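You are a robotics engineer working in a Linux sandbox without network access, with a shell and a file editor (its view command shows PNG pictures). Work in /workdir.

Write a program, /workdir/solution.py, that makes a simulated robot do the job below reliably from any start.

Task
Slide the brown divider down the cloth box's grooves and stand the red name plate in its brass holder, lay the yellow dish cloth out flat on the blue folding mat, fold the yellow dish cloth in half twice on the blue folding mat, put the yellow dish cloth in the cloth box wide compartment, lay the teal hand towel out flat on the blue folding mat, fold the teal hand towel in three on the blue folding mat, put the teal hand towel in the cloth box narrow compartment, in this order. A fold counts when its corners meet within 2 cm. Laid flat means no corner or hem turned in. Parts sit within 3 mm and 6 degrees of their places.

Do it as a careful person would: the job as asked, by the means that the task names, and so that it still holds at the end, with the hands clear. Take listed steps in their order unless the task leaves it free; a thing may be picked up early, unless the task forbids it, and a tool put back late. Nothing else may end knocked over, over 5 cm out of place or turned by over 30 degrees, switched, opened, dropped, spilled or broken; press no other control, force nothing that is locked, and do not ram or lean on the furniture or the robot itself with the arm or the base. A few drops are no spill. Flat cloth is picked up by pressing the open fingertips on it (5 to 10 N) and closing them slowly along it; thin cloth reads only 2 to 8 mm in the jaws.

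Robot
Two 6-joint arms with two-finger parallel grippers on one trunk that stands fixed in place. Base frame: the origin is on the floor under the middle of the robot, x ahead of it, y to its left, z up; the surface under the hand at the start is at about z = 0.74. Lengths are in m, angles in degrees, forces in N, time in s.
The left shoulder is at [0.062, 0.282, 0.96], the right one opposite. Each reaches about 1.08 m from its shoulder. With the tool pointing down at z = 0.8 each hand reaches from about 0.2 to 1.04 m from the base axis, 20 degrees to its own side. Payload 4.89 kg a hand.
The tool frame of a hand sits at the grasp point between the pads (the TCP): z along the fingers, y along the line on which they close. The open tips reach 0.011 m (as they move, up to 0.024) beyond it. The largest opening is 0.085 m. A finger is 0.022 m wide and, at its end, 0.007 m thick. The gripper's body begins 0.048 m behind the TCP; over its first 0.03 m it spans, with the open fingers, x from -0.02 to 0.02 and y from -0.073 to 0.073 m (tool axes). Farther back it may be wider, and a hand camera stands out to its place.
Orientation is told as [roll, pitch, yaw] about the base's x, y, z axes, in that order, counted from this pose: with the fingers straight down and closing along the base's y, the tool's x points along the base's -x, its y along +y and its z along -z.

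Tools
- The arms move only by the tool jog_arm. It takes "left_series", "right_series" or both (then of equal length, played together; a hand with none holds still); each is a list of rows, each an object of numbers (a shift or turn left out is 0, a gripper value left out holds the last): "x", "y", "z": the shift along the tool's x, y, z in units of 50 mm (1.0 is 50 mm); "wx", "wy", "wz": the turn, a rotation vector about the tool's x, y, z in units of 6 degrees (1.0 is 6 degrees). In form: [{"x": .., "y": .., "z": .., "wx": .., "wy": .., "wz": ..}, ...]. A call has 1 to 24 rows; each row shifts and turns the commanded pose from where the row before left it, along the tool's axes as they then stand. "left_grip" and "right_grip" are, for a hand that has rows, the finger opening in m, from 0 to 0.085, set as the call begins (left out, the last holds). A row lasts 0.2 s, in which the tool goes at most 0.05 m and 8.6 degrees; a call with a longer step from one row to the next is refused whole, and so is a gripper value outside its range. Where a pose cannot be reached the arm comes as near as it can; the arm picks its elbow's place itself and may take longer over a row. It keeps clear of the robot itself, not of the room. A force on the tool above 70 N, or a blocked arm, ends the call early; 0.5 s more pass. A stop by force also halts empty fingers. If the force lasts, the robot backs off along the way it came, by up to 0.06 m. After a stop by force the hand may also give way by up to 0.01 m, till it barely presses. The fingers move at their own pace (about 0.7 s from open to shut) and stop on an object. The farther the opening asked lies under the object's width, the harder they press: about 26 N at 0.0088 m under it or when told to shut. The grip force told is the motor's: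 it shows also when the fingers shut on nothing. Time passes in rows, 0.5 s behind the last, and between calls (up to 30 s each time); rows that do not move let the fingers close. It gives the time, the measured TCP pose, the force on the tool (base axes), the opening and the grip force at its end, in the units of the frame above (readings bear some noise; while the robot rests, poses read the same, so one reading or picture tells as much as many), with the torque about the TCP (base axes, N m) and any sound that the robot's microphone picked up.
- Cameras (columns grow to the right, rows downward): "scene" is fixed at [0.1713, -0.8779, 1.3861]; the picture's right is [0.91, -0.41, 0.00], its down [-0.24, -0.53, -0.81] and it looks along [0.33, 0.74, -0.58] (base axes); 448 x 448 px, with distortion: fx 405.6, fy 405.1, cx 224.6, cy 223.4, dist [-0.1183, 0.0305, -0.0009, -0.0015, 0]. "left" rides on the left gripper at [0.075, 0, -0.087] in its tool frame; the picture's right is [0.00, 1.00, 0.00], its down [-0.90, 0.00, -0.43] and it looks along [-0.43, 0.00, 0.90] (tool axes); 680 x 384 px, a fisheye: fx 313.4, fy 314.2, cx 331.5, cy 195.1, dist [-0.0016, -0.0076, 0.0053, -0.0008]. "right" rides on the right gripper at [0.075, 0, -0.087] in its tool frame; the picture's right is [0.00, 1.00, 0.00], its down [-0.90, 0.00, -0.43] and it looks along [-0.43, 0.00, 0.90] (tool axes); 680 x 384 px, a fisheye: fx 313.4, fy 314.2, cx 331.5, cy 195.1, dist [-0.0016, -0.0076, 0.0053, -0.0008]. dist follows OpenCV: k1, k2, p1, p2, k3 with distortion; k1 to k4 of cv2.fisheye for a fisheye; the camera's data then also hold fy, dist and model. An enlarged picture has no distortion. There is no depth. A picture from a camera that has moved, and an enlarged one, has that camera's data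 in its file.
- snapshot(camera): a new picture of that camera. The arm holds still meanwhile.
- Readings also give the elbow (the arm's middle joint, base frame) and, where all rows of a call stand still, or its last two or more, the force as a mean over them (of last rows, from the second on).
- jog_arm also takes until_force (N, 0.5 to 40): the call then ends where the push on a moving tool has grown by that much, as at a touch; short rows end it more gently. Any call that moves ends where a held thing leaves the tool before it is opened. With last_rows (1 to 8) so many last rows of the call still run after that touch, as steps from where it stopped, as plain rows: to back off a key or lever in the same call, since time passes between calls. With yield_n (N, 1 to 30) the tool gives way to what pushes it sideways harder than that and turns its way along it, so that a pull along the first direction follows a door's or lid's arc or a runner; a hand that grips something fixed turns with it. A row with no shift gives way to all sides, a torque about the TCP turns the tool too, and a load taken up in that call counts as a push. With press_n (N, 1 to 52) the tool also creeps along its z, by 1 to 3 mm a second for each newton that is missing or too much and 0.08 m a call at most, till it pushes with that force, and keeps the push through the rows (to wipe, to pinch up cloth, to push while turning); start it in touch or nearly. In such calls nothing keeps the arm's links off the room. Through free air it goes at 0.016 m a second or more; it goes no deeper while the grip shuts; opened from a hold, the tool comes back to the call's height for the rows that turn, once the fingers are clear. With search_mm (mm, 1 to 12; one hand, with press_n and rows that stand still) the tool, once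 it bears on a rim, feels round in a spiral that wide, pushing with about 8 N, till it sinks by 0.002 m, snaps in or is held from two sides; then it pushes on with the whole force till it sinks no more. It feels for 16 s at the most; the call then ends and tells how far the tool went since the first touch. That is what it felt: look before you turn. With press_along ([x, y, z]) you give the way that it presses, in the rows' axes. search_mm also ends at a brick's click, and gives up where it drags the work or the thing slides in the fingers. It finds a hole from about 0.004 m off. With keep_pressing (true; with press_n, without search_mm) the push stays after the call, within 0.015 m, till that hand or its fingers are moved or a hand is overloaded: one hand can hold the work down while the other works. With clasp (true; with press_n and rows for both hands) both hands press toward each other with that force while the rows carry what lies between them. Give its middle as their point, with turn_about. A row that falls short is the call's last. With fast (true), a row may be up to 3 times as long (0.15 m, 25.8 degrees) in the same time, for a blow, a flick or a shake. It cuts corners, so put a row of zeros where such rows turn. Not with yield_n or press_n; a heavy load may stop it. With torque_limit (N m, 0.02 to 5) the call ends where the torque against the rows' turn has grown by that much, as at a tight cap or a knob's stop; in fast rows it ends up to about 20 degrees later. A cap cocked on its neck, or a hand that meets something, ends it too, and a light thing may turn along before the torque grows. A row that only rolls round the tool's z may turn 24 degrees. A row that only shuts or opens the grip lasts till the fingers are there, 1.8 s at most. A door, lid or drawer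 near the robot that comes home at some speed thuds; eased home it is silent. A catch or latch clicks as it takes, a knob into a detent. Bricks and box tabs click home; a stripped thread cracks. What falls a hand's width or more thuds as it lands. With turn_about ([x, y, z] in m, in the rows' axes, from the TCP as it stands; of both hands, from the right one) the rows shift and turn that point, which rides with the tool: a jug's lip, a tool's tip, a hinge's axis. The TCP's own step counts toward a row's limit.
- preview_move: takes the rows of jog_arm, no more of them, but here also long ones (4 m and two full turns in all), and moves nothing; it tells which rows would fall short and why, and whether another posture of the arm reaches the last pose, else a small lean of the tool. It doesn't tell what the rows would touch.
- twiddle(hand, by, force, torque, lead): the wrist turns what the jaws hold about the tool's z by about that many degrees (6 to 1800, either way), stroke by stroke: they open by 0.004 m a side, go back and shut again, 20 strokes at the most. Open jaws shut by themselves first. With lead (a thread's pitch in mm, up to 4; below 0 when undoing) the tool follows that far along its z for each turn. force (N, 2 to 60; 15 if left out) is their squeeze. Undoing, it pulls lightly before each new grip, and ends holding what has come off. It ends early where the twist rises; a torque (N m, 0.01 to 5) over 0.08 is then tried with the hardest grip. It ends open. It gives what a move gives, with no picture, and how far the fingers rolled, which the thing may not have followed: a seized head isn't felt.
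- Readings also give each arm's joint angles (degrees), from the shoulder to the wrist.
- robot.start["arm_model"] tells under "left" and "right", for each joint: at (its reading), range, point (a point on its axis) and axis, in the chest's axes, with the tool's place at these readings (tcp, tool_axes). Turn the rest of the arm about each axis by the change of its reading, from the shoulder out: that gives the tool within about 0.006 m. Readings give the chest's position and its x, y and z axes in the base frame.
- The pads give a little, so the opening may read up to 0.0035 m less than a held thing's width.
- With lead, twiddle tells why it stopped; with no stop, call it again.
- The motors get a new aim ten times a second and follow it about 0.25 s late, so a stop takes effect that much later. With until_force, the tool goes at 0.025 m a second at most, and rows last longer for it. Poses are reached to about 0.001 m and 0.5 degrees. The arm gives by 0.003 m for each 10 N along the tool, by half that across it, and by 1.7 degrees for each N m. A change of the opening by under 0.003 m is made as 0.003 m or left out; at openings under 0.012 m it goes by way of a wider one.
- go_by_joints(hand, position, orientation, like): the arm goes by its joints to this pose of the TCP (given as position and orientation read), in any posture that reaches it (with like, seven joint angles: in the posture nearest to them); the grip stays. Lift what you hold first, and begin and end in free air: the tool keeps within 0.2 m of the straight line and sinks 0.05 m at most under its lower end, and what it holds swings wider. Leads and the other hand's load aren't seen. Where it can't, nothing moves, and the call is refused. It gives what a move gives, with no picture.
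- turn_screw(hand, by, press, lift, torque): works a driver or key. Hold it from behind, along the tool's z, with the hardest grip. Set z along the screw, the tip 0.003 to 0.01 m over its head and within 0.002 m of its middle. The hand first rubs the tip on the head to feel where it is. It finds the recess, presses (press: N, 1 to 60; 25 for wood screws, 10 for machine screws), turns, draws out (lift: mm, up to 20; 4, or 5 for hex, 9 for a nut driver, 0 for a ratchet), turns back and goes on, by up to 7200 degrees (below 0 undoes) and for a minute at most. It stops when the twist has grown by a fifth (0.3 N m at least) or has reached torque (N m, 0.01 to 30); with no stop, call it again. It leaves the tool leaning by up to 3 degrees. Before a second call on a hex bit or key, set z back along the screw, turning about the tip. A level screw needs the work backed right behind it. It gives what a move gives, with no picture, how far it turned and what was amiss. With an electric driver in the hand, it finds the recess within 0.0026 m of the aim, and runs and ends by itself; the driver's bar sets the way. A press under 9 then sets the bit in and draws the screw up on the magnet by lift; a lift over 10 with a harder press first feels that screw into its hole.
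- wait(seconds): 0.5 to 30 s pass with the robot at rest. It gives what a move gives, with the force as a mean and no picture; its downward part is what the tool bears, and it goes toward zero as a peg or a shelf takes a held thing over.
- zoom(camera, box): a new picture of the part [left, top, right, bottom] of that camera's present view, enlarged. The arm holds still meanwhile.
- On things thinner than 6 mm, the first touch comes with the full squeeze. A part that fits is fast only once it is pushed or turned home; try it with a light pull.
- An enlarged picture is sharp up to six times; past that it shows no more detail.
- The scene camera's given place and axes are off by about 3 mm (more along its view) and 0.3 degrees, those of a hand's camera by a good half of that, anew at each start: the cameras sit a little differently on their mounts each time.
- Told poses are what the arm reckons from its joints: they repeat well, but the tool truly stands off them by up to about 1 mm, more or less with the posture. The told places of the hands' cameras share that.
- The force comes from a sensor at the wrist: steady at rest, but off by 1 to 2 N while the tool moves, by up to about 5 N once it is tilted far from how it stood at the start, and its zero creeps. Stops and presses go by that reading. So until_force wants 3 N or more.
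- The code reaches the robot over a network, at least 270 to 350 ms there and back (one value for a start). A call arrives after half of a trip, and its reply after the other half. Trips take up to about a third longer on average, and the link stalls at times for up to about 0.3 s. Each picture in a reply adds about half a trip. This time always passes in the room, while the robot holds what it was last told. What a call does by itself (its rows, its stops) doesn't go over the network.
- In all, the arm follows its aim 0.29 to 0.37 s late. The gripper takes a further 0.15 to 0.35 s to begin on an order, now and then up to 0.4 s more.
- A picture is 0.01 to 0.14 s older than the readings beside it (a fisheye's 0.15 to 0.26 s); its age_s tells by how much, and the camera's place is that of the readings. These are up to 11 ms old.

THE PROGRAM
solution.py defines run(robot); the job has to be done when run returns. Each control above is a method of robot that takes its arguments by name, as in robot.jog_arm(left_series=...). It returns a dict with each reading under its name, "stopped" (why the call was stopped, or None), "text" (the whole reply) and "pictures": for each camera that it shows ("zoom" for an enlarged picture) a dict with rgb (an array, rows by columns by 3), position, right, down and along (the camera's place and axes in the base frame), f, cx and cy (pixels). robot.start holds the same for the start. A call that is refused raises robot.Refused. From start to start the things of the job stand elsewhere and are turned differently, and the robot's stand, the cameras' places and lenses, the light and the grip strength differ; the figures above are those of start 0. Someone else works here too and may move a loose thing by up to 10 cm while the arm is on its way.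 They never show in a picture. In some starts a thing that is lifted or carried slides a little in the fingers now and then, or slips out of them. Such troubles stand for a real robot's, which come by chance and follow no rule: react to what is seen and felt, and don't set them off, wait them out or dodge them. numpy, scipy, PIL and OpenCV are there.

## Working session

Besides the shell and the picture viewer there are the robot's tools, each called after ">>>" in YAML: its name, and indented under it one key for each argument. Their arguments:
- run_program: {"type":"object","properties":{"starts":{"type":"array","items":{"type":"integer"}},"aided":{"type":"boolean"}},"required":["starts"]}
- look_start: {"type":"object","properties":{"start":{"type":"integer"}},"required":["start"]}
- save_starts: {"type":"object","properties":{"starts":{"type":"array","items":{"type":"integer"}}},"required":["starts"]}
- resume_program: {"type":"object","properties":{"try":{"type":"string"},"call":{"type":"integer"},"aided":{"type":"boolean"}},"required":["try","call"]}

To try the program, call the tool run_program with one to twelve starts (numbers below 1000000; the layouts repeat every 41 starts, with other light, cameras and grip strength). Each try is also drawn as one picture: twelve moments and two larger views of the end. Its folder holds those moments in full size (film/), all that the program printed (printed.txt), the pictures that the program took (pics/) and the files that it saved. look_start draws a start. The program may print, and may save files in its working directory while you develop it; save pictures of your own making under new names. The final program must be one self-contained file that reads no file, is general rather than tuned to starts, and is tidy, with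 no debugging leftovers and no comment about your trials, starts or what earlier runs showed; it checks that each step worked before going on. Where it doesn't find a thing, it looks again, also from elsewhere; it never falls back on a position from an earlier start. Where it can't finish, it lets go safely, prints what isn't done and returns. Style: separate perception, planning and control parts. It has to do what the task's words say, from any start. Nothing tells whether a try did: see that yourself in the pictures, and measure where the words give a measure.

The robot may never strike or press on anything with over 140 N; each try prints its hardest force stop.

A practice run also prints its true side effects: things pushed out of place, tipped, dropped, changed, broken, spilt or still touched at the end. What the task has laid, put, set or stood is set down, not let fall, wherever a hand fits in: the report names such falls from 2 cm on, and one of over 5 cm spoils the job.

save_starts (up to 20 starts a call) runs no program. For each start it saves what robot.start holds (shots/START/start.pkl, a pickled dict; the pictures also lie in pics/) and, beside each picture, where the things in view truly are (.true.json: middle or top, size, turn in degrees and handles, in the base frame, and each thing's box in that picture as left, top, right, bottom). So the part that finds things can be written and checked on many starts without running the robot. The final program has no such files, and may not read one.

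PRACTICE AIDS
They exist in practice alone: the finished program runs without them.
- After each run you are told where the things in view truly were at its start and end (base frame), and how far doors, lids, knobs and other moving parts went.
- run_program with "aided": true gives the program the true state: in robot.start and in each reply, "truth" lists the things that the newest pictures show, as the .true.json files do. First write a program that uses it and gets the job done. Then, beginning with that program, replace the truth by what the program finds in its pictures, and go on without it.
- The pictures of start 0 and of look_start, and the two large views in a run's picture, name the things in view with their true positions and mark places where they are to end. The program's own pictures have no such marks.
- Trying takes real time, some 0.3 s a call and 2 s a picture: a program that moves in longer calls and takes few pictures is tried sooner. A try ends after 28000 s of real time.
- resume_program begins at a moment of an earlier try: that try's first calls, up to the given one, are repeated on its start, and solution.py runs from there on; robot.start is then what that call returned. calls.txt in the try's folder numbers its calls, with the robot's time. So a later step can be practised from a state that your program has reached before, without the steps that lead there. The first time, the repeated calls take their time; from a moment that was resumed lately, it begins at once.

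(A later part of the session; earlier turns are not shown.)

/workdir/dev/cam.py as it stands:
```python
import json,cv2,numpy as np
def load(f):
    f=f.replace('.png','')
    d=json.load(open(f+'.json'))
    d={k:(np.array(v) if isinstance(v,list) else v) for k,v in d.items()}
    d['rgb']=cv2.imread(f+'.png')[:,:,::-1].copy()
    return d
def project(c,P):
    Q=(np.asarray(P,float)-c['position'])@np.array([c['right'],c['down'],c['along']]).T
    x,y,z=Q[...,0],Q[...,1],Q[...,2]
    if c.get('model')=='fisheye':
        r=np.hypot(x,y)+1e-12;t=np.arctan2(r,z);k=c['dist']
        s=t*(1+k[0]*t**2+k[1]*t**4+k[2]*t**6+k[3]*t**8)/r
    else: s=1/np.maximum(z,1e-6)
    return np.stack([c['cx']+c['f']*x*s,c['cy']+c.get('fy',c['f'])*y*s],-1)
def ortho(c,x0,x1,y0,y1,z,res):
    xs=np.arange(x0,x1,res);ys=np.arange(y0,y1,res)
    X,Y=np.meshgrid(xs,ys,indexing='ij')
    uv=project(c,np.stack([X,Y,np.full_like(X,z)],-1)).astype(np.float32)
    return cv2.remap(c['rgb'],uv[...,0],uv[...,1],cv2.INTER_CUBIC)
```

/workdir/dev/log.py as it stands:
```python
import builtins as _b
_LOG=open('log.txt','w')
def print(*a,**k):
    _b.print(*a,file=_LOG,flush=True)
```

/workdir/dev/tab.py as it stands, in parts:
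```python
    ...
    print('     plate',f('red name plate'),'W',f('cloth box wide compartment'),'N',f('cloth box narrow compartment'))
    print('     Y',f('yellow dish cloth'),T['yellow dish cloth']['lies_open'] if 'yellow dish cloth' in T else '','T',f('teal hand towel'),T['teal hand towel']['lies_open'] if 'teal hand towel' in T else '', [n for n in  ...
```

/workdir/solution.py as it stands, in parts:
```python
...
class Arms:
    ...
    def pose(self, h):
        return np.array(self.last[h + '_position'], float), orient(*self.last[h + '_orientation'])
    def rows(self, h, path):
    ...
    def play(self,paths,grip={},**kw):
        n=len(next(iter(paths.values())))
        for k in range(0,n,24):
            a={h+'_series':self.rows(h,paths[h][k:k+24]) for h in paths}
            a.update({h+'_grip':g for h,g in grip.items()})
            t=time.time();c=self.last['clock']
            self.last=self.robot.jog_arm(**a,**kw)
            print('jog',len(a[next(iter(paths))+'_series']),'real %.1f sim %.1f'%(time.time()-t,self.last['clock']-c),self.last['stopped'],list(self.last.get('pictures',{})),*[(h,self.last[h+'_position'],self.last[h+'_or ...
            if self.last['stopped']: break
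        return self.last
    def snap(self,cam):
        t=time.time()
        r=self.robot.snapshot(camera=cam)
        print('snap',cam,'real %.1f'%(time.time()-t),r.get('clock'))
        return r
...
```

View /tmp/m.png

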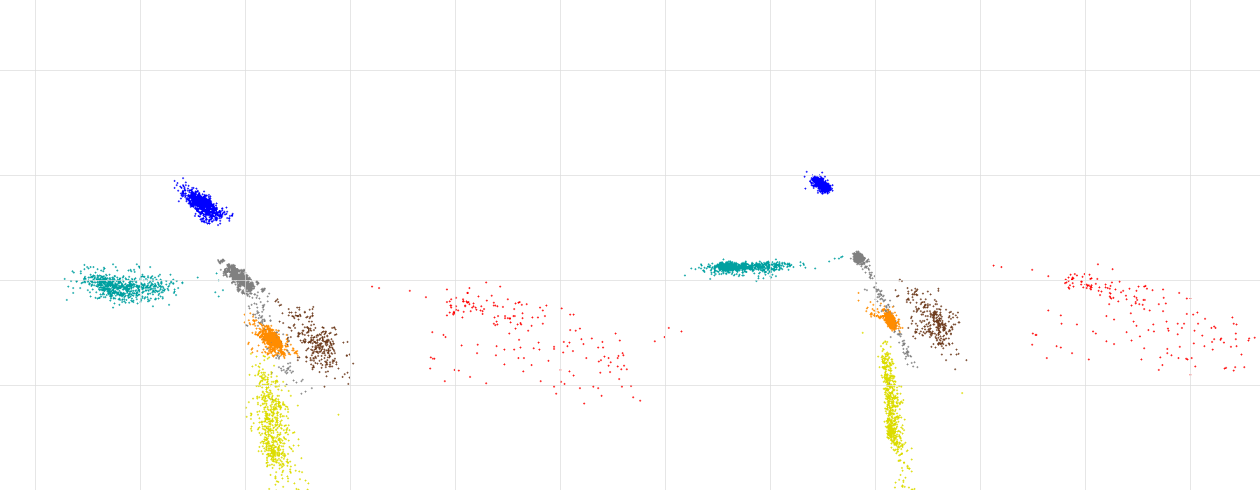

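```bash
mkdir -p /workdir/src && cd /workdir && cat > src/00_head.py <<'E'
"""Fit the cloth box with its divider and name plate, then flatten, fold and stow two cloths.

Parts: geometry, perception (pictures -> things), planning (things -> poses),
control (poses -> robot calls) and the job, which looks, acts and checks.
Lengths are in metres, angles in degrees, all in the base frame.
"""
from dataclasses import dataclass, field, replace
from itertools import combinations

import cv2
import numpy as np
from scipy import ndimage
from scipy.optimize import least_squares
from scipy.spatial.transform import Rotation

HANDS = ("left", "right")
SIDE = {"left": 1.0, "right": -1.0}
OTHER = {"left": "right", "right": "left"}

TABLE_Z = 0.740
MAT_Z = TABLE_Z + 0.002
TIP_REACH = 0.024                     # shut fingertips beyond the TCP
FINGER_HALF_WIDTH = 0.011
WIDE_OPEN = 0.085
CAMERA_MOUNT = np.array([0.075, 0.0, -0.087])
CAMERA_TILT = 25.5
CAMERA_CLEAR_ROWS = 232               # picture rows that the fingers never cover


class StepFailed(Exception):
    """A step of the job could not be finished."""


# =============================================================================
# Geometry
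# =============================================================================

TOOL_DOWN = np.diag([-1.0, 1.0, -1.0])


def unit(v):
    v = np.asarray(v, float)
    return v / max(np.linalg.norm(v), 1e-9)


def distance(a, b):
    return float(np.linalg.norm(np.subtract(a, b)))


def direction(degrees):
    return np.array([np.cos(np.radians(degrees)), np.sin(np.radians(degrees))])


def bearing(v):
    return float(np.degrees(np.arctan2(v[1], v[0])))


def left_of(v):
    return np.array([-v[1], v[0]])


def wrap(angle, around=0.0, period=360.0):
    return (angle - around + period / 2) % period + around - period / 2


def at_height(xy, z):
    xy = np.asarray(xy, float)[..., :2]
    return np.concatenate([xy, np.full(xy.shape[:-1] + (1,), z)], axis=-1)


def ramp(value, zero, one):
    """0 at `zero`, 1 at `one`, linear in between."""
    return float(np.clip((value - zero) / (one - zero), 0.0, 1.0))


def leaning(lean):
    """The rotation that tips the vertical toward the level vector `lean` (degrees)."""
    return Rotation.from_rotvec([-lean[1], lean[0], 0.0], degrees=True).as_matrix()


@dataclass
class Pose:
    """A hand's pose: where its shut fingertips are, where its camera faces, how its wrist leans."""
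    tip: np.ndarray
    yaw: float
    lean: np.ndarray = field(default_factory=lambda: np.zeros(2))

    @classmethod
    def from_tool(cls, tcp, axes):
        up = -axes[:, 2]
        lean = unit(up[:2]) * np.degrees(np.arccos(np.clip(up[2], -1, 1)))
        upright = leaning(lean).T @ axes @ TOOL_DOWN
        return cls(tcp + TIP_REACH * axes[:, 2], bearing(upright[:, 0]), lean)

    @property
    def axes(self):
        turn = Rotation.from_euler("z", self.yaw, degrees=True).as_matrix()
        return leaning(self.lean) @ turn @ TOOL_DOWN

    @property
    def tcp(self):
        return self.tip - TIP_REACH * self.axes[:, 2]

    def shifted(self, xy=(0.0, 0.0), z=0.0):
        return replace(self, tip=self.tip + [xy[0], xy[1], z])

    def at(self, z):
        return replace(self, tip=at_height(self.tip, z))

    def toward(self, other, share):
        return Pose(self.tip + share * (other.tip - self.tip),
                    self.yaw + share * (other.yaw - self.yaw),
                    self.lean + share * (other.lean - self.lean))


@dataclass
class Rect:
    """A level rectangle; size[0] runs along `yaw`."""
    centre: np.ndarray
    size: np.ndarray
    yaw: float

    @classmethod
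    def around(cls, points):
        """The smallest rectangle round the points, its first axis nearest to the base's x."""
        centre, size, angle = cv2.minAreaRect(np.float32(points))
        yaw = wrap(angle, period=90.0)
        swapped = round((angle - yaw) / 90.0) % 2
        return cls(np.array(centre), np.array(size[::-1] if swapped else size), yaw)

    @property
    def axes(self):
        return np.array([direction(self.yaw), direction(self.yaw + 90.0)])

    def world(self, local):
        return self.centre + np.asarray(local, float) @ self.axes

    def local(self, world):
        return (np.asarray(world, float)[..., :2] - self.centre) @ self.axes.T

    def corners(self, margin=0.0):
        """Counter-clockwise, from the near right one."""
        return self.world(np.array([[-1, -1], [1, -1], [1, 1], [-1, 1]]) * (self.size / 2 + margin))

    def overhang(self, points):
        """How far each point lies outside (negative: inside)."""
        return np.max(np.abs(self.local(points)) - self.size / 2, axis=-1)

E
cat > src/10_camera.py <<'E'

# =============================================================================
# Perception: cameras and colours
# =============================================================================

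MAT_CHROMA = np.array([-0.18, 0.35])  # log(R/G), log(B/G) under neutral light


class Picture:
    """A hand camera's picture with its calibration and the colour cast to take off it."""

    def __init__(self, data, cast=(0.0, 0.0)):
        self.data = data
        self.position = np.asarray(data["position"], float)
        self.axes = np.array([data["right"], data["down"], data["along"]], float)
        self.focal = np.array([data["f"], data.get("fy", data["f"])])
        self.middle = np.array([data["cx"], data["cy"]])
        self.fisheye = data.get("model") == "fisheye"
        gain = np.exp([-cast[0], 0.0, -cast[1]])
        self.rgb = ((np.asarray(data["rgb"]) + 2.0) * gain).astype(np.float32)

    def project(self, points):
        seen = (np.asarray(points, float) - self.position) @ self.axes.T
        if self.fisheye:
            radius = np.hypot(seen[..., 0], seen[..., 1]) + 1e-12
            angle = np.arctan2(radius, seen[..., 2])
            scale = angle * np.polyval([*self.data["dist"][::-1], 1.0], angle ** 2) / radius
        else:
            scale = 1.0 / np.maximum(seen[..., 2], 1e-6)
        return self.middle + self.focal * seen[..., :2] * scale[..., None]

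    def sample(self, points):
        """The colours at a 2-D array of points; zero where the picture does not show them."""
        pixels = self.project(points).astype(np.float32)
        return cv2.remap(self.rgb, pixels[..., 0], pixels[..., 1], cv2.INTER_LINEAR)


class Raster:
    """A metric grid on a level plane: rows along x, columns along y."""

    def __init__(self, points, step, margin=0.0):
        points = np.asarray(points, float)[:, :2]
        self.origin, self.step = points.min(axis=0) - margin, step
        self.shape = tuple(np.ceil((np.ptp(points, axis=0) + 2 * margin) / step).astype(int))
        self.xy = self.origin + step * np.stack(np.indices(self.shape), axis=-1)

    def view(self, picture, z):
        return picture.sample(at_height(self.xy, z))

    def read(self, image, xy):
        cells = (np.asarray(xy, float) - self.origin) / self.step
        return ndimage.map_coordinates(np.float32(image), np.moveaxis(cells, -1, 0), order=1, mode="nearest")

    def disc(self, diameter):
        width = 2 * int(round(diameter / self.step / 2)) + 1
        return cv2.getStructuringElement(cv2.MORPH_ELLIPSE, (width, width))

    def blob(self, mask, thinnest, least_area):
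        """The largest patch of the mask that is nowhere too thin, holes filled; or None."""
        mask = cv2.morphologyEx(np.uint8(mask), cv2.MORPH_OPEN, self.disc(thinnest))
        count, labels, stats, _ = cv2.connectedComponentsWithStats(mask)
        areas = stats[1:, cv2.CC_STAT_AREA] * self.step ** 2
        if count < 2 or areas.max() < least_area:
            return None
        return ndimage.binary_fill_holes(labels == 1 + areas.argmax())

    def outline(self, mask, spacing=0.001):
        """The mask's border, counter-clockwise in even steps."""
        borders, _ = cv2.findContours(np.uint8(mask), cv2.RETR_EXTERNAL, cv2.CHAIN_APPROX_NONE)
        ring = self.origin + self.step * max(borders, key=len)[:, 0, ::-1]
        if cv2.contourArea(np.float32(ring), oriented=True) < 0:
            ring = ring[::-1]
        ring = ndimage.gaussian_filter1d(ring, 1.0, axis=0, mode="wrap")
        ring = np.vstack([ring, ring[:1]])
        run = np.r_[0.0, np.cumsum(np.linalg.norm(np.diff(ring, axis=0), axis=1))]
        marks = np.arange(0.0, run[-1], spacing)
        return np.column_stack([np.interp(marks, run, ring[:, k]) for k in (0, 1)])


def chroma(rgb, blur=1.0):
    """log(R/G) and log(B/G): colour without brightness."""
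    logs = np.log((cv2.GaussianBlur(rgb, (0, 0), blur) if blur else rgb) + 0.5)
    return logs[..., 0] - logs[..., 1], logs[..., 2] - logs[..., 1]


def is_blue(red, blue):
    return (blue > 0.18) & (red < -0.03) & (red > -0.45)


def is_yellow(red, blue):
    return (blue < -0.42) & (red < 0.1 - 0.25 * blue)


def is_yellowish(red, blue):
    return (blue < -0.22) & (red < 0.15 - 0.25 * blue)


def is_teal(red, blue):
    return (red < -0.35) & (blue < 0.1)


def is_tealish(red, blue):
    return (red < -0.2 - 0.5 * np.maximum(blue, 0.0)) & (blue < 0.14)

E
cat > src/12_mat.py <<'E'

# =============================================================================
# Perception: the mat
# =============================================================================

TABLE_AREA = np.array([[0.2, -0.85], [1.15, 0.75]])


def find_mat(pictures):
    """The mat as a Rect, from the picture that shows most of it; or None."""
    raster = Raster(TABLE_AREA, 0.002)
    blobs = [raster.blob(is_blue(*chroma(raster.view(p, MAT_Z))), 0.008, 0.06) for p in pictures]
    blobs = [b for b in blobs if b is not None]
    if not blobs:
        return None
    blob = max(blobs, key=np.sum)
    mat = Rect.around(raster.xy[blob])
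    return mat if blob.sum() * raster.step ** 2 > 0.85 * mat.size.prod() else None


def colour_cast(picture, mat):
    """What the camera adds to the chroma, told from the mat's blue."""
    raster = Raster(mat.corners(-0.03), 0.004)
    red, blue = chroma(raster.view(picture, MAT_Z))
    seen = is_blue(red, blue)
    if seen.sum() < 200:
        return np.zeros(2)
    return np.array([np.median(red[seen]), np.median(blue[seen])]) - MAT_CHROMA

E
cat > src/16_cloth.py <<'E'

# =============================================================================
# Perception: cloth
# =============================================================================

@dataclass(frozen=True)
class Cloth:
    name: str
    size: tuple
    sure_colour: object
    edge_colour: object


DISH_CLOTH = Cloth("yellow dish cloth", (0.28, 0.28), is_yellow, is_yellowish)
HAND_TOWEL = Cloth("teal hand towel", (0.24, 0.20), is_teal, is_tealish)


def cloth_mask(cloth, raster, image):
    """Where the cloth is in a top view; or None."""
    colours = chroma(image)
    sure = cv2.morphologyEx(np.uint8(cloth.sure_colour(*colours)), cv2.MORPH_CLOSE, raster.disc(0.003))
    core = raster.blob(sure, 0.008, 0.002)
    if core is None:
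        return None
    near = cv2.dilate(np.uint8(core), raster.disc(0.014)) > 0
    return raster.blob(core | (near & cloth.edge_colour(*colours)), 0.0015, 0.002)


def weave(image, mask):
    """The cloth's fine pattern at even contrast, zero off the cloth."""
    inside = np.float32(cv2.erode(np.uint8(mask), np.ones((5, 5), np.uint8)))

    def smooth(values, sigma):
        return cv2.GaussianBlur(values * inside, (0, 0), sigma) / (cv2.GaussianBlur(inside, (0, 0), sigma) + 1e-4)

    shade = np.log(image.sum(axis=2) + 10.0)
    detail = smooth(shade, 0.9) - smooth(shade, 3.0)
    return inside * detail / np.sqrt(smooth(detail ** 2, 3.0) + 1e-7)


def height_map(raster, pictures, images, masks, z):
    """The cloth's height over the plane z at each cell of the first view, by a plane sweep."""
    weaves = [weave(image, mask) for image, mask in zip(images, masks)]
    heights = np.arange(-0.006, 0.062, 0.001)
    eye = pictures[0].position
    agreement = []
    for height in heights:
        total, squares = weaves[0].copy(), weaves[0] ** 2
        for picture, pattern in zip(pictures[1:], weaves[1:]):
            other = picture.position
            shrink, grow = 1 - height / (eye[2] - z), 1 / (1 - height / (other[2] - z))
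            corner = other[:2] + (eye[:2] + (raster.origin - eye[:2]) * shrink - other[:2]) * grow
            row, column = (corner - raster.origin) / raster.step
            warp = np.array([[shrink * grow, 0, column], [0, shrink * grow, row]])
            moved = cv2.warpAffine(pattern, warp, raster.shape[::-1], flags=cv2.INTER_CUBIC | cv2.WARP_INVERSE_MAP)
            total += moved
            squares += moved ** 2
        agreement.append(cv2.GaussianBlur(total ** 2 - squares, (0, 0), 0.003 / raster.step))
    best = cv2.medianBlur(np.uint8(np.argmax(agreement, axis=0)), 7)
    return np.where(masks[0], heights[best], 0.0)


@dataclass
class Vertex:
    """A point where the cloth's outline turns outward."""
    index: int                # along the outline
    point: np.ndarray
    inward: np.ndarray
    angle: float
    blunt: float              # how far the tip is rounded off
    height: float             # of the cloth just behind it
    bend: float               # how far its legs are from straight

    @property
    def cornerness(self):
        """How much this looks like one of the cloth's own corners, lying free."""
        square = ramp(abs(self.angle - 90.0), 22.0, 8.0) * ramp(self.blunt, 0.004, 0.002)
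        return square * (0.35 + 0.65 * ramp(self.height, 0.016, 0.007))


class ClothShape:
    """A cloth as it lies: outline, heights and the vertices of the outline."""

    def __init__(self, raster, mask, heights, eye, z):
        self.raster, self.mask, self.heights = raster, mask, heights
        self.seen = raster.outline(mask)
        ahead = np.roll(self.seen, -4, axis=0) - np.roll(self.seen, 4, axis=0)
        self.inward = left_of(ahead.T).T / np.linalg.norm(ahead, axis=1, keepdims=True).clip(1e-9)
        rim = raster.read(heights, self.seen + 0.005 * self.inward)
        self.rim = ndimage.median_filter(rim, 11, mode="wrap")
        parallax = 1 - ndimage.gaussian_filter1d(self.rim.clip(0), 4, mode="wrap") / (eye[2] - z)
        self.outline = eye[:2] + (self.seen - eye[:2]) * parallax[:, None]
        self.area = cv2.contourArea(np.float32(self.outline))
        self.centre = raster.xy[mask].mean(axis=0)
        self.bounds = Rect.around(self.outline)
        self.turn = self._turning(10)
        peaks = (self.turn == ndimage.maximum_filter1d(self.turn, 25, mode="wrap")) & (self.turn > 28.0)
        self.vertices = [self._vertex(index) for index in np.flatnonzero(peaks)]

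    def _turning(self, span):
        """Degrees by which the outline turns at each point, outward vertices positive."""
        before = self.seen - np.roll(self.seen, span, axis=0)
        after = np.roll(self.seen, -span, axis=0) - self.seen
        return np.degrees(np.arctan2(np.sum(left_of(before.T).T * after, axis=1), np.sum(before * after, axis=1)))

    def _vertex(self, index):
        legs, bend = [], 0.0
        for way in (1, -1):
            points = self.seen.take(index + way * np.arange(4, 24), axis=0, mode="wrap")
            middle = points.mean(axis=0)
            along = unit(points[10:].mean(axis=0) - points[:10].mean(axis=0))
            bend = max(bend, np.abs((points - middle) @ left_of(along)).max())
            legs.append((middle, along))
        (first, ahead), (second, back) = legs
        normals = np.array([left_of(ahead), left_of(back)])
        apex = np.linalg.lstsq(normals, [normals[0] @ first, normals[1] @ second], rcond=None)[0]
        behind = self.mask & (np.linalg.norm(self.raster.xy - self.seen[index], axis=-1) < 0.03)
        return Vertex(index, self.outline[index], unit(ahead + back), abs(wrap(bearing(back) - bearing(ahead))),
                      float(np.linalg.norm(self.seen - apex, axis=1).min()),
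                      float(np.percentile(self.heights[behind], 70)), bend)

    def edge_end(self, vertex, way):
        """Steps from a vertex to where the outline next kinks, in or out."""
        turn = self.turn.take(vertex.index + way * np.arange(len(self.seen) // 2), mode="wrap")
        kinks = np.flatnonzero((turn[15:] > 28.0) | (turn[15:] < -22.0)) + 15
        if not len(kinks):
            return len(turn)
        return int(kinks[0] + np.argmax(np.sign(turn[kinks[0]]) * turn[kinks[0]:kinks[0] + 14]))


def measure_cloth(cloth, pictures, region, z):
    """The ClothShape in a region seen from several places; or None if a view lacks it."""
    coarse = Raster(region, 0.002)
    found = cloth_mask(cloth, coarse, coarse.view(pictures[0], z))
    if found is None:
        return None
    raster = Raster(coarse.xy[found], 0.0007, margin=0.025)
    images = [raster.view(picture, z) for picture in pictures]
    masks = [cloth_mask(cloth, raster, image) for image in images]
    if any(mask is None for mask in masks):
        return None
    return ClothShape(raster, masks[0], height_map(raster, pictures, images, masks, z), pictures[0].position, z)


def spot_cloth(cloth, picture, mat):
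    """The rough outline of a cloth anywhere on the table; or None."""
    raster = Raster(mat.world([[-mat.size[0] / 2 - 0.01, -0.6], [0.42, 0.58]]), 0.002)
    mask = cloth_mask(cloth, raster, raster.view(picture, MAT_Z + 0.005))
    return None if mask is None else raster.outline(mask, 0.005)

E
cat > src/20_plan_arm.py <<'E'

# =============================================================================
# Planning: reach and viewpoints
# =============================================================================

ARM_BASE = {"left": np.array([0.06, 0.42, 0.96]), "right": np.array([0.06, -0.42, 0.96])}
ARM_LENGTH = 0.817                    # upper arm and forearm
WRIST_ACROSS, WRIST_AHEAD, WRIST_TO_TCP = 0.127, 0.100, 0.242


def arm_plane(hand, pose):
    """The bearing of the arm's plane, and the wrist's distance and height in it."""
    wrist = pose.tcp - WRIST_TO_TCP * pose.axes[:, 2] - ARM_BASE[hand]
    span = max(np.hypot(wrist[0], wrist[1]), 1.01 * WRIST_ACROSS)
    azimuth = bearing(wrist) + SIDE[hand] * np.degrees(np.arcsin(WRIST_ACROSS / span))
    return azimuth, np.array([np.sqrt(span ** 2 - WRIST_ACROSS ** 2), wrist[2]])


def spare_reach(hand, pose):
    """How much farther the arm could stretch at this pose."""
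    azimuth, wrist = arm_plane(hand, pose)
    fingers = pose.axes[:, 2]
    ahead = unit([-fingers[2], fingers[:2] @ direction(azimuth)])
    return ARM_LENGTH - np.linalg.norm(wrist - WRIST_AHEAD * ahead)


def within_reach(hand, pose, spare=0.015):
    """The pose with its yaw in the wrist's range, leaning toward the shoulder as far as needed."""
    home = unit((ARM_BASE[hand] - pose.tip)[:2])
    for _ in range(50):
        if spare_reach(hand, pose) >= spare:
            break
        pose = replace(pose, lean=pose.lean + home)
    return replace(pose, yaw=wrap(pose.yaw, around=arm_plane(hand, pose)[0]))


def viewpoint(eye, target, yaw=0.0):
    """The pose that puts the camera at `eye`, the target's row amid those clear of the fingers."""
    ahead = direction(yaw)
    sight = np.degrees(np.arctan2((target - eye)[:2] @ ahead, eye[2] - target[2]))
    pose = Pose(np.zeros(3), yaw, ahead * (CAMERA_TILT - 14.5 - sight))
    return replace(pose, tip=eye + pose.axes @ ([0.0, 0.0, TIP_REACH] - CAMERA_MOUNT))


def stereo_viewpoints(hand, region, z):
    """Three camera places over a region, not in one line, as near to overhead as the arm reaches."""
    target = at_height((region.min(axis=0) + region.max(axis=0)) / 2, z)
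    height = float(np.clip(1.32 * np.ptp(region[:, 0]), 0.27, 0.50))
    eye = target + [0.0, 0.0, height]
    offsets = 0.2 * height * np.array([[0, 0, 0], [-0.3, SIDE[hand], 0], [-1, 0.1 * SIDE[hand], 0]])
    home = at_height(unit((ARM_BASE[hand] - eye)[:2]), 0.0)
    for _ in range(60):
        if spare_reach(hand, viewpoint(eye, target)) >= 0.015:
            break
        eye = eye + 0.01 * home
    return [viewpoint(eye + offset, target) for offset in offsets]


def parking_pose(hand, mat):
    return Pose(at_height(mat.world([-0.2, 0.3 * SIDE[hand]]), TABLE_Z + 0.26), 0.0)

E
cat > src/26_plan_cloth.py <<'E'

# =============================================================================
# Planning: cloth
# =============================================================================

PINCH_OPENING = 0.04
LEAST_HAND_GAP = 0.13


@dataclass
class Pinch:
    """Where to pinch: the ridge between the fingers runs along `inward`."""
    point: np.ndarray
    inward: np.ndarray
    opening: float = PINCH_OPENING


def vertex_pinch(vertex):
    inset = np.clip(0.022 / np.tan(np.radians(vertex.angle / 2)), 0.016, 0.026)
    return Pinch(vertex.point + inset * vertex.inward, vertex.inward)


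def pinch_pose(hand, pinch, z):
    """The upright pose on a pinch, the camera outside the cloth if the wrist can turn so far."""
    pose = within_reach(hand, Pose(at_height(pinch.point, z), bearing(pinch.inward)), spare=0.008)
    if abs(pose.yaw - arm_plane(hand, pose)[0]) > 160.0:
        pose = within_reach(hand, replace(pose, yaw=pose.yaw + 180.0), spare=0.008)
    return pose


def by_hand(first, second):
    """Two pinches, each given to the hand on its side."""
    if first.point[1] < second.point[1]:
        first, second = second, first
    return {"left": first, "right": second}


def spreading_options(cloth, shape):
    """Pairs of pinches by which a lifted cloth should fall more open, as (merit, pinch, pinch)."""
    options = []
    count = len(shape.outline)
    for vertex in shape.vertices:
        for way in (1, -1):
            steps = shape.edge_end(vertex, way)
            end = (vertex.index + way * steps) % count
            rim = shape.rim.take(vertex.index + way * np.arange(min(steps, 80)), mode="wrap")
            hem = vertex.cornerness * (0.4 + 0.6 * ramp(np.median(rim), 0.014, 0.006))
            length = distance(vertex.point, shape.outline[end])
            if length > max(cloth.size) + 0.015:
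                continue
            mates = [v for v in shape.vertices if abs(wrap(v.index - end, period=count)) < 8]
            if mates:
                merit = hem * (1.0 + 2.0 * ramp(length, 0.1, min(cloth.size)) + mates[0].cornerness)
                options.append((merit, vertex_pinch(vertex), vertex_pinch(mates[0])))
            else:
                end = (end - way * 20) % count
                merit = hem * (1.0 + 2.0 * ramp(length - 0.02, 0.1, min(cloth.size)))
                options.append((merit, vertex_pinch(vertex),
                                Pinch(shape.outline[end] + 0.013 * shape.inward[end], shape.inward[end])))
    for first, second in combinations(shape.vertices, 2):
        merit = sum(0.4 * v.cornerness + 0.15 * ramp(v.blunt, 0.005, 0.002) for v in (first, second))
        merit += 0.4 * ramp(distance(first.point, second.point), 0.1, 0.3)
        options.append((merit, vertex_pinch(first), vertex_pinch(second)))
    options = [o for o in options if distance(o[1].point, o[2].point) >= LEAST_HAND_GAP]
    return sorted(options, key=lambda option: -option[0])

E
cat > src/30_control.py <<'E'

# =============================================================================
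# Control
# =============================================================================

ROW_SECONDS, ROW_SHIFT, ROW_TURN, ROWS_PER_CALL = 0.2, 0.05, 6.0, 24


class Rig:
    """The robot's calls, in terms of poses and pictures."""

    def __init__(self, robot):
        self.robot = robot
        self.readings = dict(robot.start)
        self.cast = {hand: np.zeros(2) for hand in HANDS}
        self.lens = {}

    def _call(self, control, **arguments):
        reply = getattr(self.robot, control)(**arguments)
        self.readings.update(reply)
        return reply

    def pose(self, hand):
        turn = Rotation.from_euler("xyz", self.readings[hand + "_orientation"], degrees=True)
        pose = Pose.from_tool(np.array(self.readings[hand + "_position"], float), turn.as_matrix() @ TOOL_DOWN)
        return replace(pose, yaw=wrap(pose.yaw, around=arm_plane(hand, pose)[0]))

    def opening(self, hand):
        return self.readings[hand + "_opening"]

    def force(self, hand):
        return np.array(self.readings[hand + "_ft_force"], float)

    def snapshot(self, hand):
        self.lens[hand] = self._call("snapshot", camera=hand)["pictures"][hand]
        return Picture(self.lens[hand], self.cast[hand])

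    def close_up(self, hand, points):
        """An enlarged picture of the part of the view that holds the points."""
        if hand not in self.lens:
            self.snapshot(hand)
        pose = self.pose(hand)
        cos, sin = direction(CAMERA_TILT)
        right, down, along = np.array([[0, 1, 0], [-cos, 0, -sin], [-sin, 0, cos]]) @ pose.axes.T
        camera = Picture({**self.lens[hand], "position": pose.tcp + pose.axes @ CAMERA_MOUNT,
                          "right": right, "down": down, "along": along})
        pixels = camera.project(points)
        size = np.array(camera.rgb.shape[1::-1])
        low = np.clip(np.floor(pixels.min(axis=0)), 0, size - 40)
        high = np.clip(np.ceil(pixels.max(axis=0)), low + 40, size)
        reply = self._call("zoom", camera=hand, box=[int(v) for v in (*low, *high)])
        return Picture(reply["pictures"]["zoom"], self.cast[hand])

    @staticmethod
    def _rows(poses):
        rows = []
        for before, after in zip(poses, poses[1:]):
            shift = before.axes.T @ (after.tcp - before.tcp) / ROW_SHIFT
            turn = Rotation.from_matrix(before.axes.T @ after.axes).as_rotvec(degrees=True) / ROW_TURN
            rows.append(dict(zip(("x", "y", "z", "wx", "wy", "wz"), map(float, (*shift, *turn)))))
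        return rows

    @staticmethod
    def _steps(start, waypoints, speed):
        """The waypoints cut into steps of one row each, all hands in time with each other."""
        steps = []
        for goal in waypoints:
            count = 1
            for hand in goal:
                turn = np.hypot(goal[hand].yaw - start[hand].yaw, distance(goal[hand].lean, start[hand].lean))
                way = max(distance(goal[hand].tip, start[hand].tip), distance(goal[hand].tcp, start[hand].tcp))
                count = max(count, int(np.ceil(way / (speed * ROW_SECONDS) - 0.02)), int(np.ceil(turn / 7.5)))
            steps += [{hand: start[hand].toward(goal[hand], k / count) for hand in goal} for k in range(1, count + 1)]
            start = goal
        return steps

    def move(self, *waypoints, speed=0.23, grip=None, **options):
        """Go through waypoints, each {hand: Pose}. Tells why the robot stopped early, if it did."""
        hands = list(waypoints[0])
        while waypoints:
            start = {hand: self.pose(hand) for hand in hands}
            steps = self._steps(start, waypoints, speed)
            now, waypoints = steps[:ROWS_PER_CALL], steps[ROWS_PER_CALL:]
            series = {hand: self._rows([start[hand]] + [step[hand] for step in now]) for hand in hands}
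            stopped = self._jog(series, grip, options)
            if stopped:
                return stopped
        return None

    def hold(self, hands, rows=1, grip=None, **options):
        """Stand still for some rows, to work the fingers or to press."""
        return self._jog({hand: [{"z": 0.0}] * rows for hand in hands}, grip, options)

    def _jog(self, series, grip, options):
        arguments = {hand + "_series": rows for hand, rows in series.items()}
        if grip is not None:
            arguments.update({hand + "_grip": float(grip[hand] if isinstance(grip, dict) else grip) for hand in series})
        return self._call("jog_arm", **arguments, **options)["stopped"]

    def shift(self, hands, xy=(0.0, 0.0), z=0.0, **options):
        return self.move({hand: self.pose(hand).shifted(xy, z) for hand in hands}, **options)

    def travel(self, goals, clear=TABLE_Z + 0.11, **options):
        """Go to the goals with the fingertips above `clear` on the way. Tells whether all arrived."""
        starts = {hand: self.pose(hand) for hand in goals}
        waypoints = []
        for poses in (starts, goals):
            if any(pose.tip[2] < clear - 0.005 for pose in poses.values()):
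                waypoints.append({hand: within_reach(hand, pose.at(max(pose.tip[2], clear)), 0.004)
                                  for hand, pose in poses.items()})
        self.move(*waypoints, goals, **options)
        return all(distance(self.pose(hand).tip, goal.tip) < 0.006 for hand, goal in goals.items())

    def touch_down(self, hand, lowest, force=4.0):
        """Lower the hand till it bears on something. Tells whether it did."""
        return bool(self.move({hand: self.pose(hand).at(lowest)}, speed=0.02, until_force=force))

E
cat > dev/t_flat.py <<'E'

import pickle, time, traceback
def truth(rig,name):
    for t in rig.readings.get('truth',[]) or []:
        if t['name'].startswith(name): return t

class ClothWork:
    def __init__(self, rig, mat, cloth):
        self.rig, self.mat, self.cloth = rig, mat, cloth
        self.n=0
    def look(self, hand=None, region=None):
        rig, mat = self.rig, self.mat
        hand = hand or ("left" if mat.centre[1] > -0.01 else "right")
        if region is None: region = mat.corners(0.0)
        views = stereo_viewpoints(hand, region, MAT_Z)
        rig.travel({hand: views[0], OTHER[hand]: parking_pose(OTHER[hand], mat)}, grip=PINCH_OPENING)
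        rough = spot_cloth(self.cloth, rig.snapshot(hand), mat)
        frame = np.concatenate([rough + 0.02 * direction(a) for a in (0, 90, 180, 270)])
        pictures = []
        for k, view in enumerate(views):
            if k: rig.move({hand: view}, {hand: view})
            pictures.append(rig.close_up(hand, at_height(frame, MAT_Z + 0.005)))
        shape = measure_cloth(self.cloth, pictures, frame, MAT_Z)
        self.rec = dict(pics=[p.data for p in pictures], cast=rig.cast[hand], frame=frame, cloth=self.cloth.name, truth=truth(rig,self.cloth.name), mat=(mat.centre,mat.size,mat.yaw), call=NCALL[0])
        return shape
    def save(self, pinches):
        self.rec['pinches']=[(p.point,p.inward) for p in pinches]
        for d in self.rec['pics']:
            if not isinstance(d['rgb'],bytes): d['rgb']=cv2.imencode('.png',d['rgb'])[1].tobytes()
        pickle.dump(self.rec,open('look_%s_%02d.pkl'%(self.cloth.name[0],self.n),'wb')); self.n+=1
    def pinch(self, pinches):
        rig=self.rig
        poses={h:pinch_pose(h,p,MAT_Z+0.02) for h,p in pinches.items()}
        if len(poses)==2:
            for h in poses:
                away=pinches[h].point-pinches[OTHER[h]].point
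                if direction(poses[h].yaw)@unit(away)>0.2:
                    poses[h]=pinch_pose(h,replace(pinches[h],inward=-pinches[h].inward),MAT_Z+0.02)
        ok=rig.travel(poses,grip={h:p.opening for h,p in pinches.items()})
        print('arrived',ok)
        if not ok: return False
        for h in poses: rig.touch_down(h,TABLE_Z-0.012)
        rig.hold(poses,rows=4,grip=0.0,press_n=6)
        print('pinched',[rig.opening(h) for h in poses])
        return all(rig.opening(h)>0.0005 for h in poses)
    def release(self,hands):
        self.rig.hold(hands,rows=2,grip=0.045)
    def fetch(self, shape):
        rig,mat=self.rig,self.mat
        vs=[v for v in shape.vertices if mat.local(v.point)[1]<0.33]
        v=max(vs,key=lambda v:v.cornerness+0.3*ramp(v.blunt,0.005,0.002)-0.5*mat.local(v.point)[1])
        p=vertex_pinch(v);self.save([p])
        if not self.pinch({'left':p}):
            self.release(['left']);return
        L=0.9*np.hypot(*self.cloth.size)
        here=rig.pose('left')
        W=[here.at(MAT_Z+0.2),Pose(at_height(mat.world([-0.05,0.22]),MAT_Z+L),here.yaw),Pose(at_height(mat.world([-0.03,-0.15]),MAT_Z+0.012),here.yaw)]
        print(rig.move(*[{'left':within_reach('left',w)} for w in W]))
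        self.release(['left'])
    def spread(self, shape, pinches):
        rig,mat=self.rig,self.mat
        if not self.pinch(pinches):
            self.release(HANDS);return
        line=pinches['left'].point-pinches['right'].point
        gap=np.linalg.norm(line)
        turn=wrap(mat.yaw+90-bearing(line))
        way=1.0 if (shape.centre-pinches['left'].point)@left_of(line)>0 else -1.0
        yaws={h:rig.pose(h).yaw+turn for h in HANDS}
        def pair(x,z,gap): return {h:within_reach(h,Pose(at_height(mat.world([way*x,SIDE[h]*gap/2]),MAT_Z+z),yaws[h])) for h in HANDS}
        L=max(self.cloth.size)
        print('lift',rig.move({h:within_reach(h,rig.pose(h).shifted(z=0.08)) for h in HANDS},pair(-0.05,L+0.04,gap)))
        print('stretch',gap,rig.move(pair(-0.05,L+0.04,np.hypot(*self.cloth.size)),speed=0.025,until_force=3.5))
        gap=distance(rig.pose('left').tip,rig.pose('right').tip)
        print('gap',gap,[rig.opening(h) for h in HANDS],[rig.force(h) for h in HANDS],truth(rig,self.cloth.name))
        gap-=0.012
        print('lay',rig.move(pair(-0.17,L+0.02,gap)),rig.move(pair(L/2-0.045,0.03,gap),pair(L/2-0.015,0.006,gap),speed=0.18))
        self.release(HANDS)

NCALL=[0]
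_oc=Rig._call
def _lc(self,control,**a):
    t=time.time();r=_oc(self,control,**a);NCALL[0]+=1
    if control=='jog_arm':
        hs=[h for h in HANDS if h+'_series' in a]
        print('  #%d jog %d rows real %.1f clock %.1f'%(NCALL[0],len(a[hs[0]+'_series']),time.time()-t,r['clock']),{k:v for k,v in a.items() if 'series' not in k},*[(h[0],self.pose(h).tip.round(4).tolist(),round(float(self.pose(h).yaw),1),self.pose(h).lean.round(1).tolist(),r[h+'_ft_force'],r[h+'_opening']) for h in hs],(r['stopped'] or '')[:110],[l for l in r['text'].split('\n') if not l.startswith(('left','right','chest','clock','stopped'))] or '')
    return r
Rig._call=_lc

def run(robot):
  try:
    rig=Rig(robot)
    rig.move({h:Pose(np.array([0.55,0.17*SIDE[h]-0.05,1.12]),0.0,np.array([3.0,0])) for h in HANDS})
    pics={h:rig.snapshot(h) for h in HANDS}
    mat=find_mat(pics.values());print(mat,truth(rig,'blue'))
    for h in HANDS: rig.cast[h]=colour_cast(pics[h],mat)
    cloth=DISH_CLOTH if int(robot.start['left_position'][0]*1e4)%3 else HAND_TOWEL
    W=ClothWork(rig,mat,cloth)
    rough=spot_cloth(cloth,Picture(pics['left'].data,rig.cast['left']),mat)
    shape=W.look('left',rough-[0,0.04])
    W.fetch(shape)
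    for it in range(6):
        shape=W.look()
        print('LOOK',it,'area',shape.area,shape.bounds,truth(rig,cloth.name))
        opts=spreading_options(cloth,shape)
        if it==5: W.save([]);break
        if opts:
            W.save(opts[0][1:]);print('merit',opts[0][0])
            W.spread(shape,by_hand(*opts[0][1:]))
        else: W.fetch(shape)
  except Exception:
    print(traceback.format_exc());_b.print(traceback.format_exc()[-400:])
E
cat > dev/build.sh <<'E'
#!/bin/bash
# usage: build.sh [dev tails...]  -> solution.py ; also dev/lib.py
cd /workdir
cat src/*.py > dev/lib.py
if [ $# -eq 0 ]; then cp dev/lib.py solution.py; else cat dev/lib.py dev/log.py "$@" > solution.py; fi
python3 -m py_compile solution.py && echo built; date
E
chmod +x dev/build.sh; dev/build.sh dev/t_flat.py
cat > /tmp/a.py <<'E'
import sys,glob,time;sys.path.insert(0,'dev')
from cam import load
from lib import *
for s in (14,32):
    fs=sorted(glob.glob(f'runs/008_start{s}/pics/*zoom.png'))
    cs=[Picture(load(f)) for f in fs]
    m=cs[1].position[:2]
    for cl in (DISH_CLOTH,HAND_TOWEL):
        t=time.time()
        sh=measure_cloth(cl,[cs[1],cs[0],cs[2]],np.array([m-0.19,m+0.22]),MAT_Z)
        print(time.time()-t,sh.area,[(v.point.round(3).tolist(),round(v.angle),round(v.blunt*1e3,1),round(v.height*1e3),round(v.cornerness,2)) for v in sh.vertices],[round(o[0],2) for o in spreading_options(cl,sh)][:4])
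print(find_mat([Picture(load(sorted(glob.glob('runs/008_start14/pics/*left.png'))[-1]))]))
p=Pose(np.array([.5,.1,.9]),70,np.array([10,-20.]));print(Pose.from_tool(p.tcp,p.axes))
print(spare_reach('right',Pose(np.array([1.06,-0.098,0.899-.024]),0)),arm_plane('left',Pose(np.array([0.5034,0.3453,0.74]),0)))
print(stereo_viewpoints('right',Rect(np.array([.67,-.03]),np.array([.35,.37]),0).corners(),MAT_Z))
E
python3 /tmp/a.py
```

```text
built
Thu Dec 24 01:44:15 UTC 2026
0.4967806339263916 0.016724535040611666 [([0.434, 0.051], 117, 1.2, 31, 0.0), ([0.476, 0.036], 150, 0.5, 23, 0.0), ([0.516, 0.041], 97, 1.9, 3, 1.0), ([0.553, 0.159], 70, 4.3, 18, 0.0), ([0.478, 0.214], 134, 0.2, 22, 0.0), ([0.416, 0.083], 133, 1.5, 32, 0.0)] [0.85, 0.46, 0.44]
0.4163386821746826 0.014329339144717235 [([0.589, 0.007], 55, 4.4, 16, 0.0), ([0.692, 0.067], 62, 4.2, 35, 0.0), ([0.723, 0.11], 135, 1.3, 36, 0.0), ([0.73, 0.14], 103, 2.4, 52, 0.18), ([0.623, 0.175], 115, 0.6, 24, 0.0), ([0.629, 0.13], 160, 0.6, 19, 0.0)] [0.42, 0.32, 0.32]
0.4842660427093506 0.019515840748825633 [([0.403, -0.022], 173, 21.8, 34, 0.0), ([0.405, -0.116], 111, 0.6, 19, 0.03), ([0.432, -0.139], 86, 1.3, 7, 1.0), ([0.512, -0.062], 134, 0.7, 23, 0.0), ([0.531, 0.041], 46, 4.3, 17, 0.0), ([0.546, 0.09], 97, 2.5, 15, 0.31), ([0.468, 0.101], 111, 3.1, 33, 0.02), ([0.44, 0.067], 159, 0.1, 33, 0.0)] [1.11, 0.94, 0.91, 0.8]
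0.411360502243042 0.018074180108928917 [([0.678, -0.131], 92, 0.8, 9, 0.86), ([0.705, -0.105], 136, 1.0, 22, 0.0), ([0.737, 0.009], 125, 1.7, 40, 0.0), ([0.625, 0.09], 127, 0.4, 21, 0.0), ([0.623, 0.053], 53, 7.7, 15, 0.0), ([0.608, 0.02], 105, 0.6, 17, 0.17)] [2.14, 0.9, 0.84, 0.68]
None
Pose(tip=array([0.5, 0.1, 0.9]), yaw=70.0, lean=array([ 10., -20.]))
-0.14307509592959644 (np.float64(6.843186432090631), array([0.43134053, 0.046     ]))
[Pose(tip=array([ 0.71625595, -0.03538662,  1.0817054 ]), yaw=0.0, lean=array([9.95524647, 0.        ])), Pose(tip=array([ 0.69575218, -0.12778662,  1.08519465]), yaw=0.0, lean=array([6.52649639, 0.        ])), Pose(tip=array([ 0.64669475, -0.04462662,  1.094745  ]), yaw=0.0, lean=array([-1.31100154, -0.        ]))]
```

>>> run_program:
  starts: [0,2,4]
  aided: true

```text
start 0: the program ran to its end; ended at 202 s after 94 calls; force stops 0; side effects: none; picture: runs/009_start0/film.png
truly, at the start (base frame, m): brown divider middle [0.751, -0.1, 0.768], turned -98.0 degrees; red name plate middle [0.81, -0.108, 0.781], turned -98.0 degrees; yellow dish cloth middle [0.49, 0.266, 0.76], its own corners [[0.451, 0.293, 0.741], [0.48, 0.198, 0.747], [0.558, 0.242, 0.741], [0.505, 0.369, 0.741]], 23% lying open; blue folding mat top [0.52, -0.03, 0.742], turned -90.0 degrees; cloth box wide compartment top [0.587, -0.38, 0.746], turned -90.0 degrees; teal hand towel middle [0.691, 0.291, 0.754], its own corners [[0.685, 0.426, 0.741], [0.767, 0.296, 0.741], [0.752, 0.17, 0.747], [0.609, 0.3, 0.741]], 43% lying open; cloth box narrow compartment top [0.433, -0.38, 0.746], turned -90.0 degrees; cloth box middle [0.535, -0.38, 0.758], turned -90.0 degrees; slotted rest middle [0.781, -0.104, 0.749], turned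 -98.0 degrees
truly, at the end (base frame, m): brown divider middle [0.751, -0.1, 0.768], turned -98.0 degrees; red name plate middle [0.81, -0.108, 0.781], turned -98.0 degrees; yellow dish cloth middle [0.423, -0.001, 0.748], its own corners [[0.381, -0.202, 0.746], [0.507, 0.014, 0.763], [0.405, 0.172, 0.746], [0.536, 0.01, 0.743]], 39% lying open; blue folding mat top [0.52, -0.03, 0.742], turned -90.0 degrees; cloth box wide compartment top [0.587, -0.38, 0.746], turned -90.0 degrees; teal hand towel middle [0.691, 0.291, 0.754], its own corners [[0.685, 0.426, 0.741], [0.767, 0.296, 0.741], [0.752, 0.17, 0.747], [0.609, 0.3, 0.741]], 43% lying open; cloth box narrow compartment top [0.433, -0.38, 0.746], turned -90.0 degrees

start 2: the program ran to its end; ended at 240 s after 102 calls; force stops 1, the hardest at 70 N; side effects: none; picture: runs/009_start2/film.png
truly, at the start (base frame, m): brown divider middle [0.935, -0.202, 0.768], turned -84.0 degrees; red name plate middle [0.994, -0.196, 0.781], turned -84.0 degrees; yellow dish cloth middle [0.603, 0.25, 0.759], its own corners [[0.589, 0.253, 0.741], [0.593, 0.186, 0.741], [0.683, 0.245, 0.741], [0.572, 0.336, 0.741]], 21% lying open; blue folding mat top [0.67, -0.08, 0.742], turned -90.0 degrees; cloth box wide compartment top [0.738, -0.43, 0.746], turned -90.0 degrees; teal hand towel middle [0.812, 0.205, 0.752], its own corners [[0.891, 0.285, 0.773], [0.884, 0.178, 0.741], [0.848, 0.086, 0.743], [0.694, 0.232, 0.742]], 44% lying open; cloth box narrow compartment top [0.584, -0.43, 0.746], turned -90.0 degrees; cloth box middle [0.685, -0.43, 0.758], turned -90.0 degrees
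truly, at the end (base frame, m): brown divider middle [0.935, -0.202, 0.768], turned -84.0 degrees; red name plate middle [0.994, -0.196, 0.781], turned -84.0 degrees; yellow dish cloth middle [0.577, -0.07, 0.747], its own corners [[0.723, -0.061, 0.743], [0.523, 0.124, 0.747], [0.669, -0.08, 0.743], [0.533, -0.266, 0.743]], 54% lying open; blue folding mat top [0.67, -0.08, 0.742], turned -90.0 degrees; cloth box wide compartment top [0.721, -0.427, 0.746], turned -89.0 degrees; teal hand towel middle [0.812, 0.205, 0.752], its own corners [[0.891, 0.285, 0.773], [0.884, 0.178, 0.741], [0.848, 0.086, 0.743], [0.692, 0.231, 0.742]], 45% lying open; cloth box narrow compartment top [0.567, -0.429, 0.746], turned -89.0 degrees

start 4: the program ran to its end; ended at 231 s after 102 calls; force stops 0; side effects: none; picture: runs/009_start4/film.png
truly, at the start (base frame, m): brown divider middle [0.798, -0.131, 0.768], turned -82.0 degrees; red name plate middle [0.857, -0.123, 0.781], turned -82.0 degrees; yellow dish cloth middle [0.527, 0.236, 0.76], its own corners [[0.515, 0.248, 0.741], [0.494, 0.167, 0.745], [0.604, 0.223, 0.741], [0.523, 0.333, 0.741]], 21% lying open; blue folding mat top [0.57, -0.03, 0.742], turned -90.0 degrees; cloth box wide compartment top [0.637, -0.38, 0.746], turned -90.0 degrees; teal hand towel middle [0.749, 0.27, 0.755], its own corners [[0.778, 0.363, 0.764], [0.818, 0.284, 0.741], [0.819, 0.158, 0.744], [0.644, 0.248, 0.741]], 41% lying open; cloth box narrow compartment top [0.483, -0.38, 0.746], turned -90.0 degrees; cloth box middle [0.585, -0.38, 0.758], turned -90.0 degrees; slotted rest middle [0.828, -0.127, 0.749], turned -82.0 degrees
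truly, at the end (base frame, m): brown divider middle [0.798, -0.131, 0.768], turned -82.0 degrees; red name plate middle [0.857, -0.123, 0.781], turned -82.0 degrees; yellow dish cloth middle [0.48, -0.013, 0.747], its own corners [[0.602, -0.016, 0.747], [0.429, -0.212, 0.753], [0.594, -0.003, 0.758], [0.439, 0.173, 0.743]], 42% lying open; blue folding mat top [0.57, -0.03, 0.742], turned -90.0 degrees; cloth box wide compartment top [0.637, -0.38, 0.746], turned -90.0 degrees; teal hand towel middle [0.749, 0.27, 0.754], its own corners [[0.778, 0.363, 0.764], [0.818, 0.284, 0.741], [0.819, 0.158, 0.744], [0.643, 0.249, 0.742]], 41% lying open; cloth box narrow compartment top [0.483, -0.38, 0.746], turned -90.0 degrees
```

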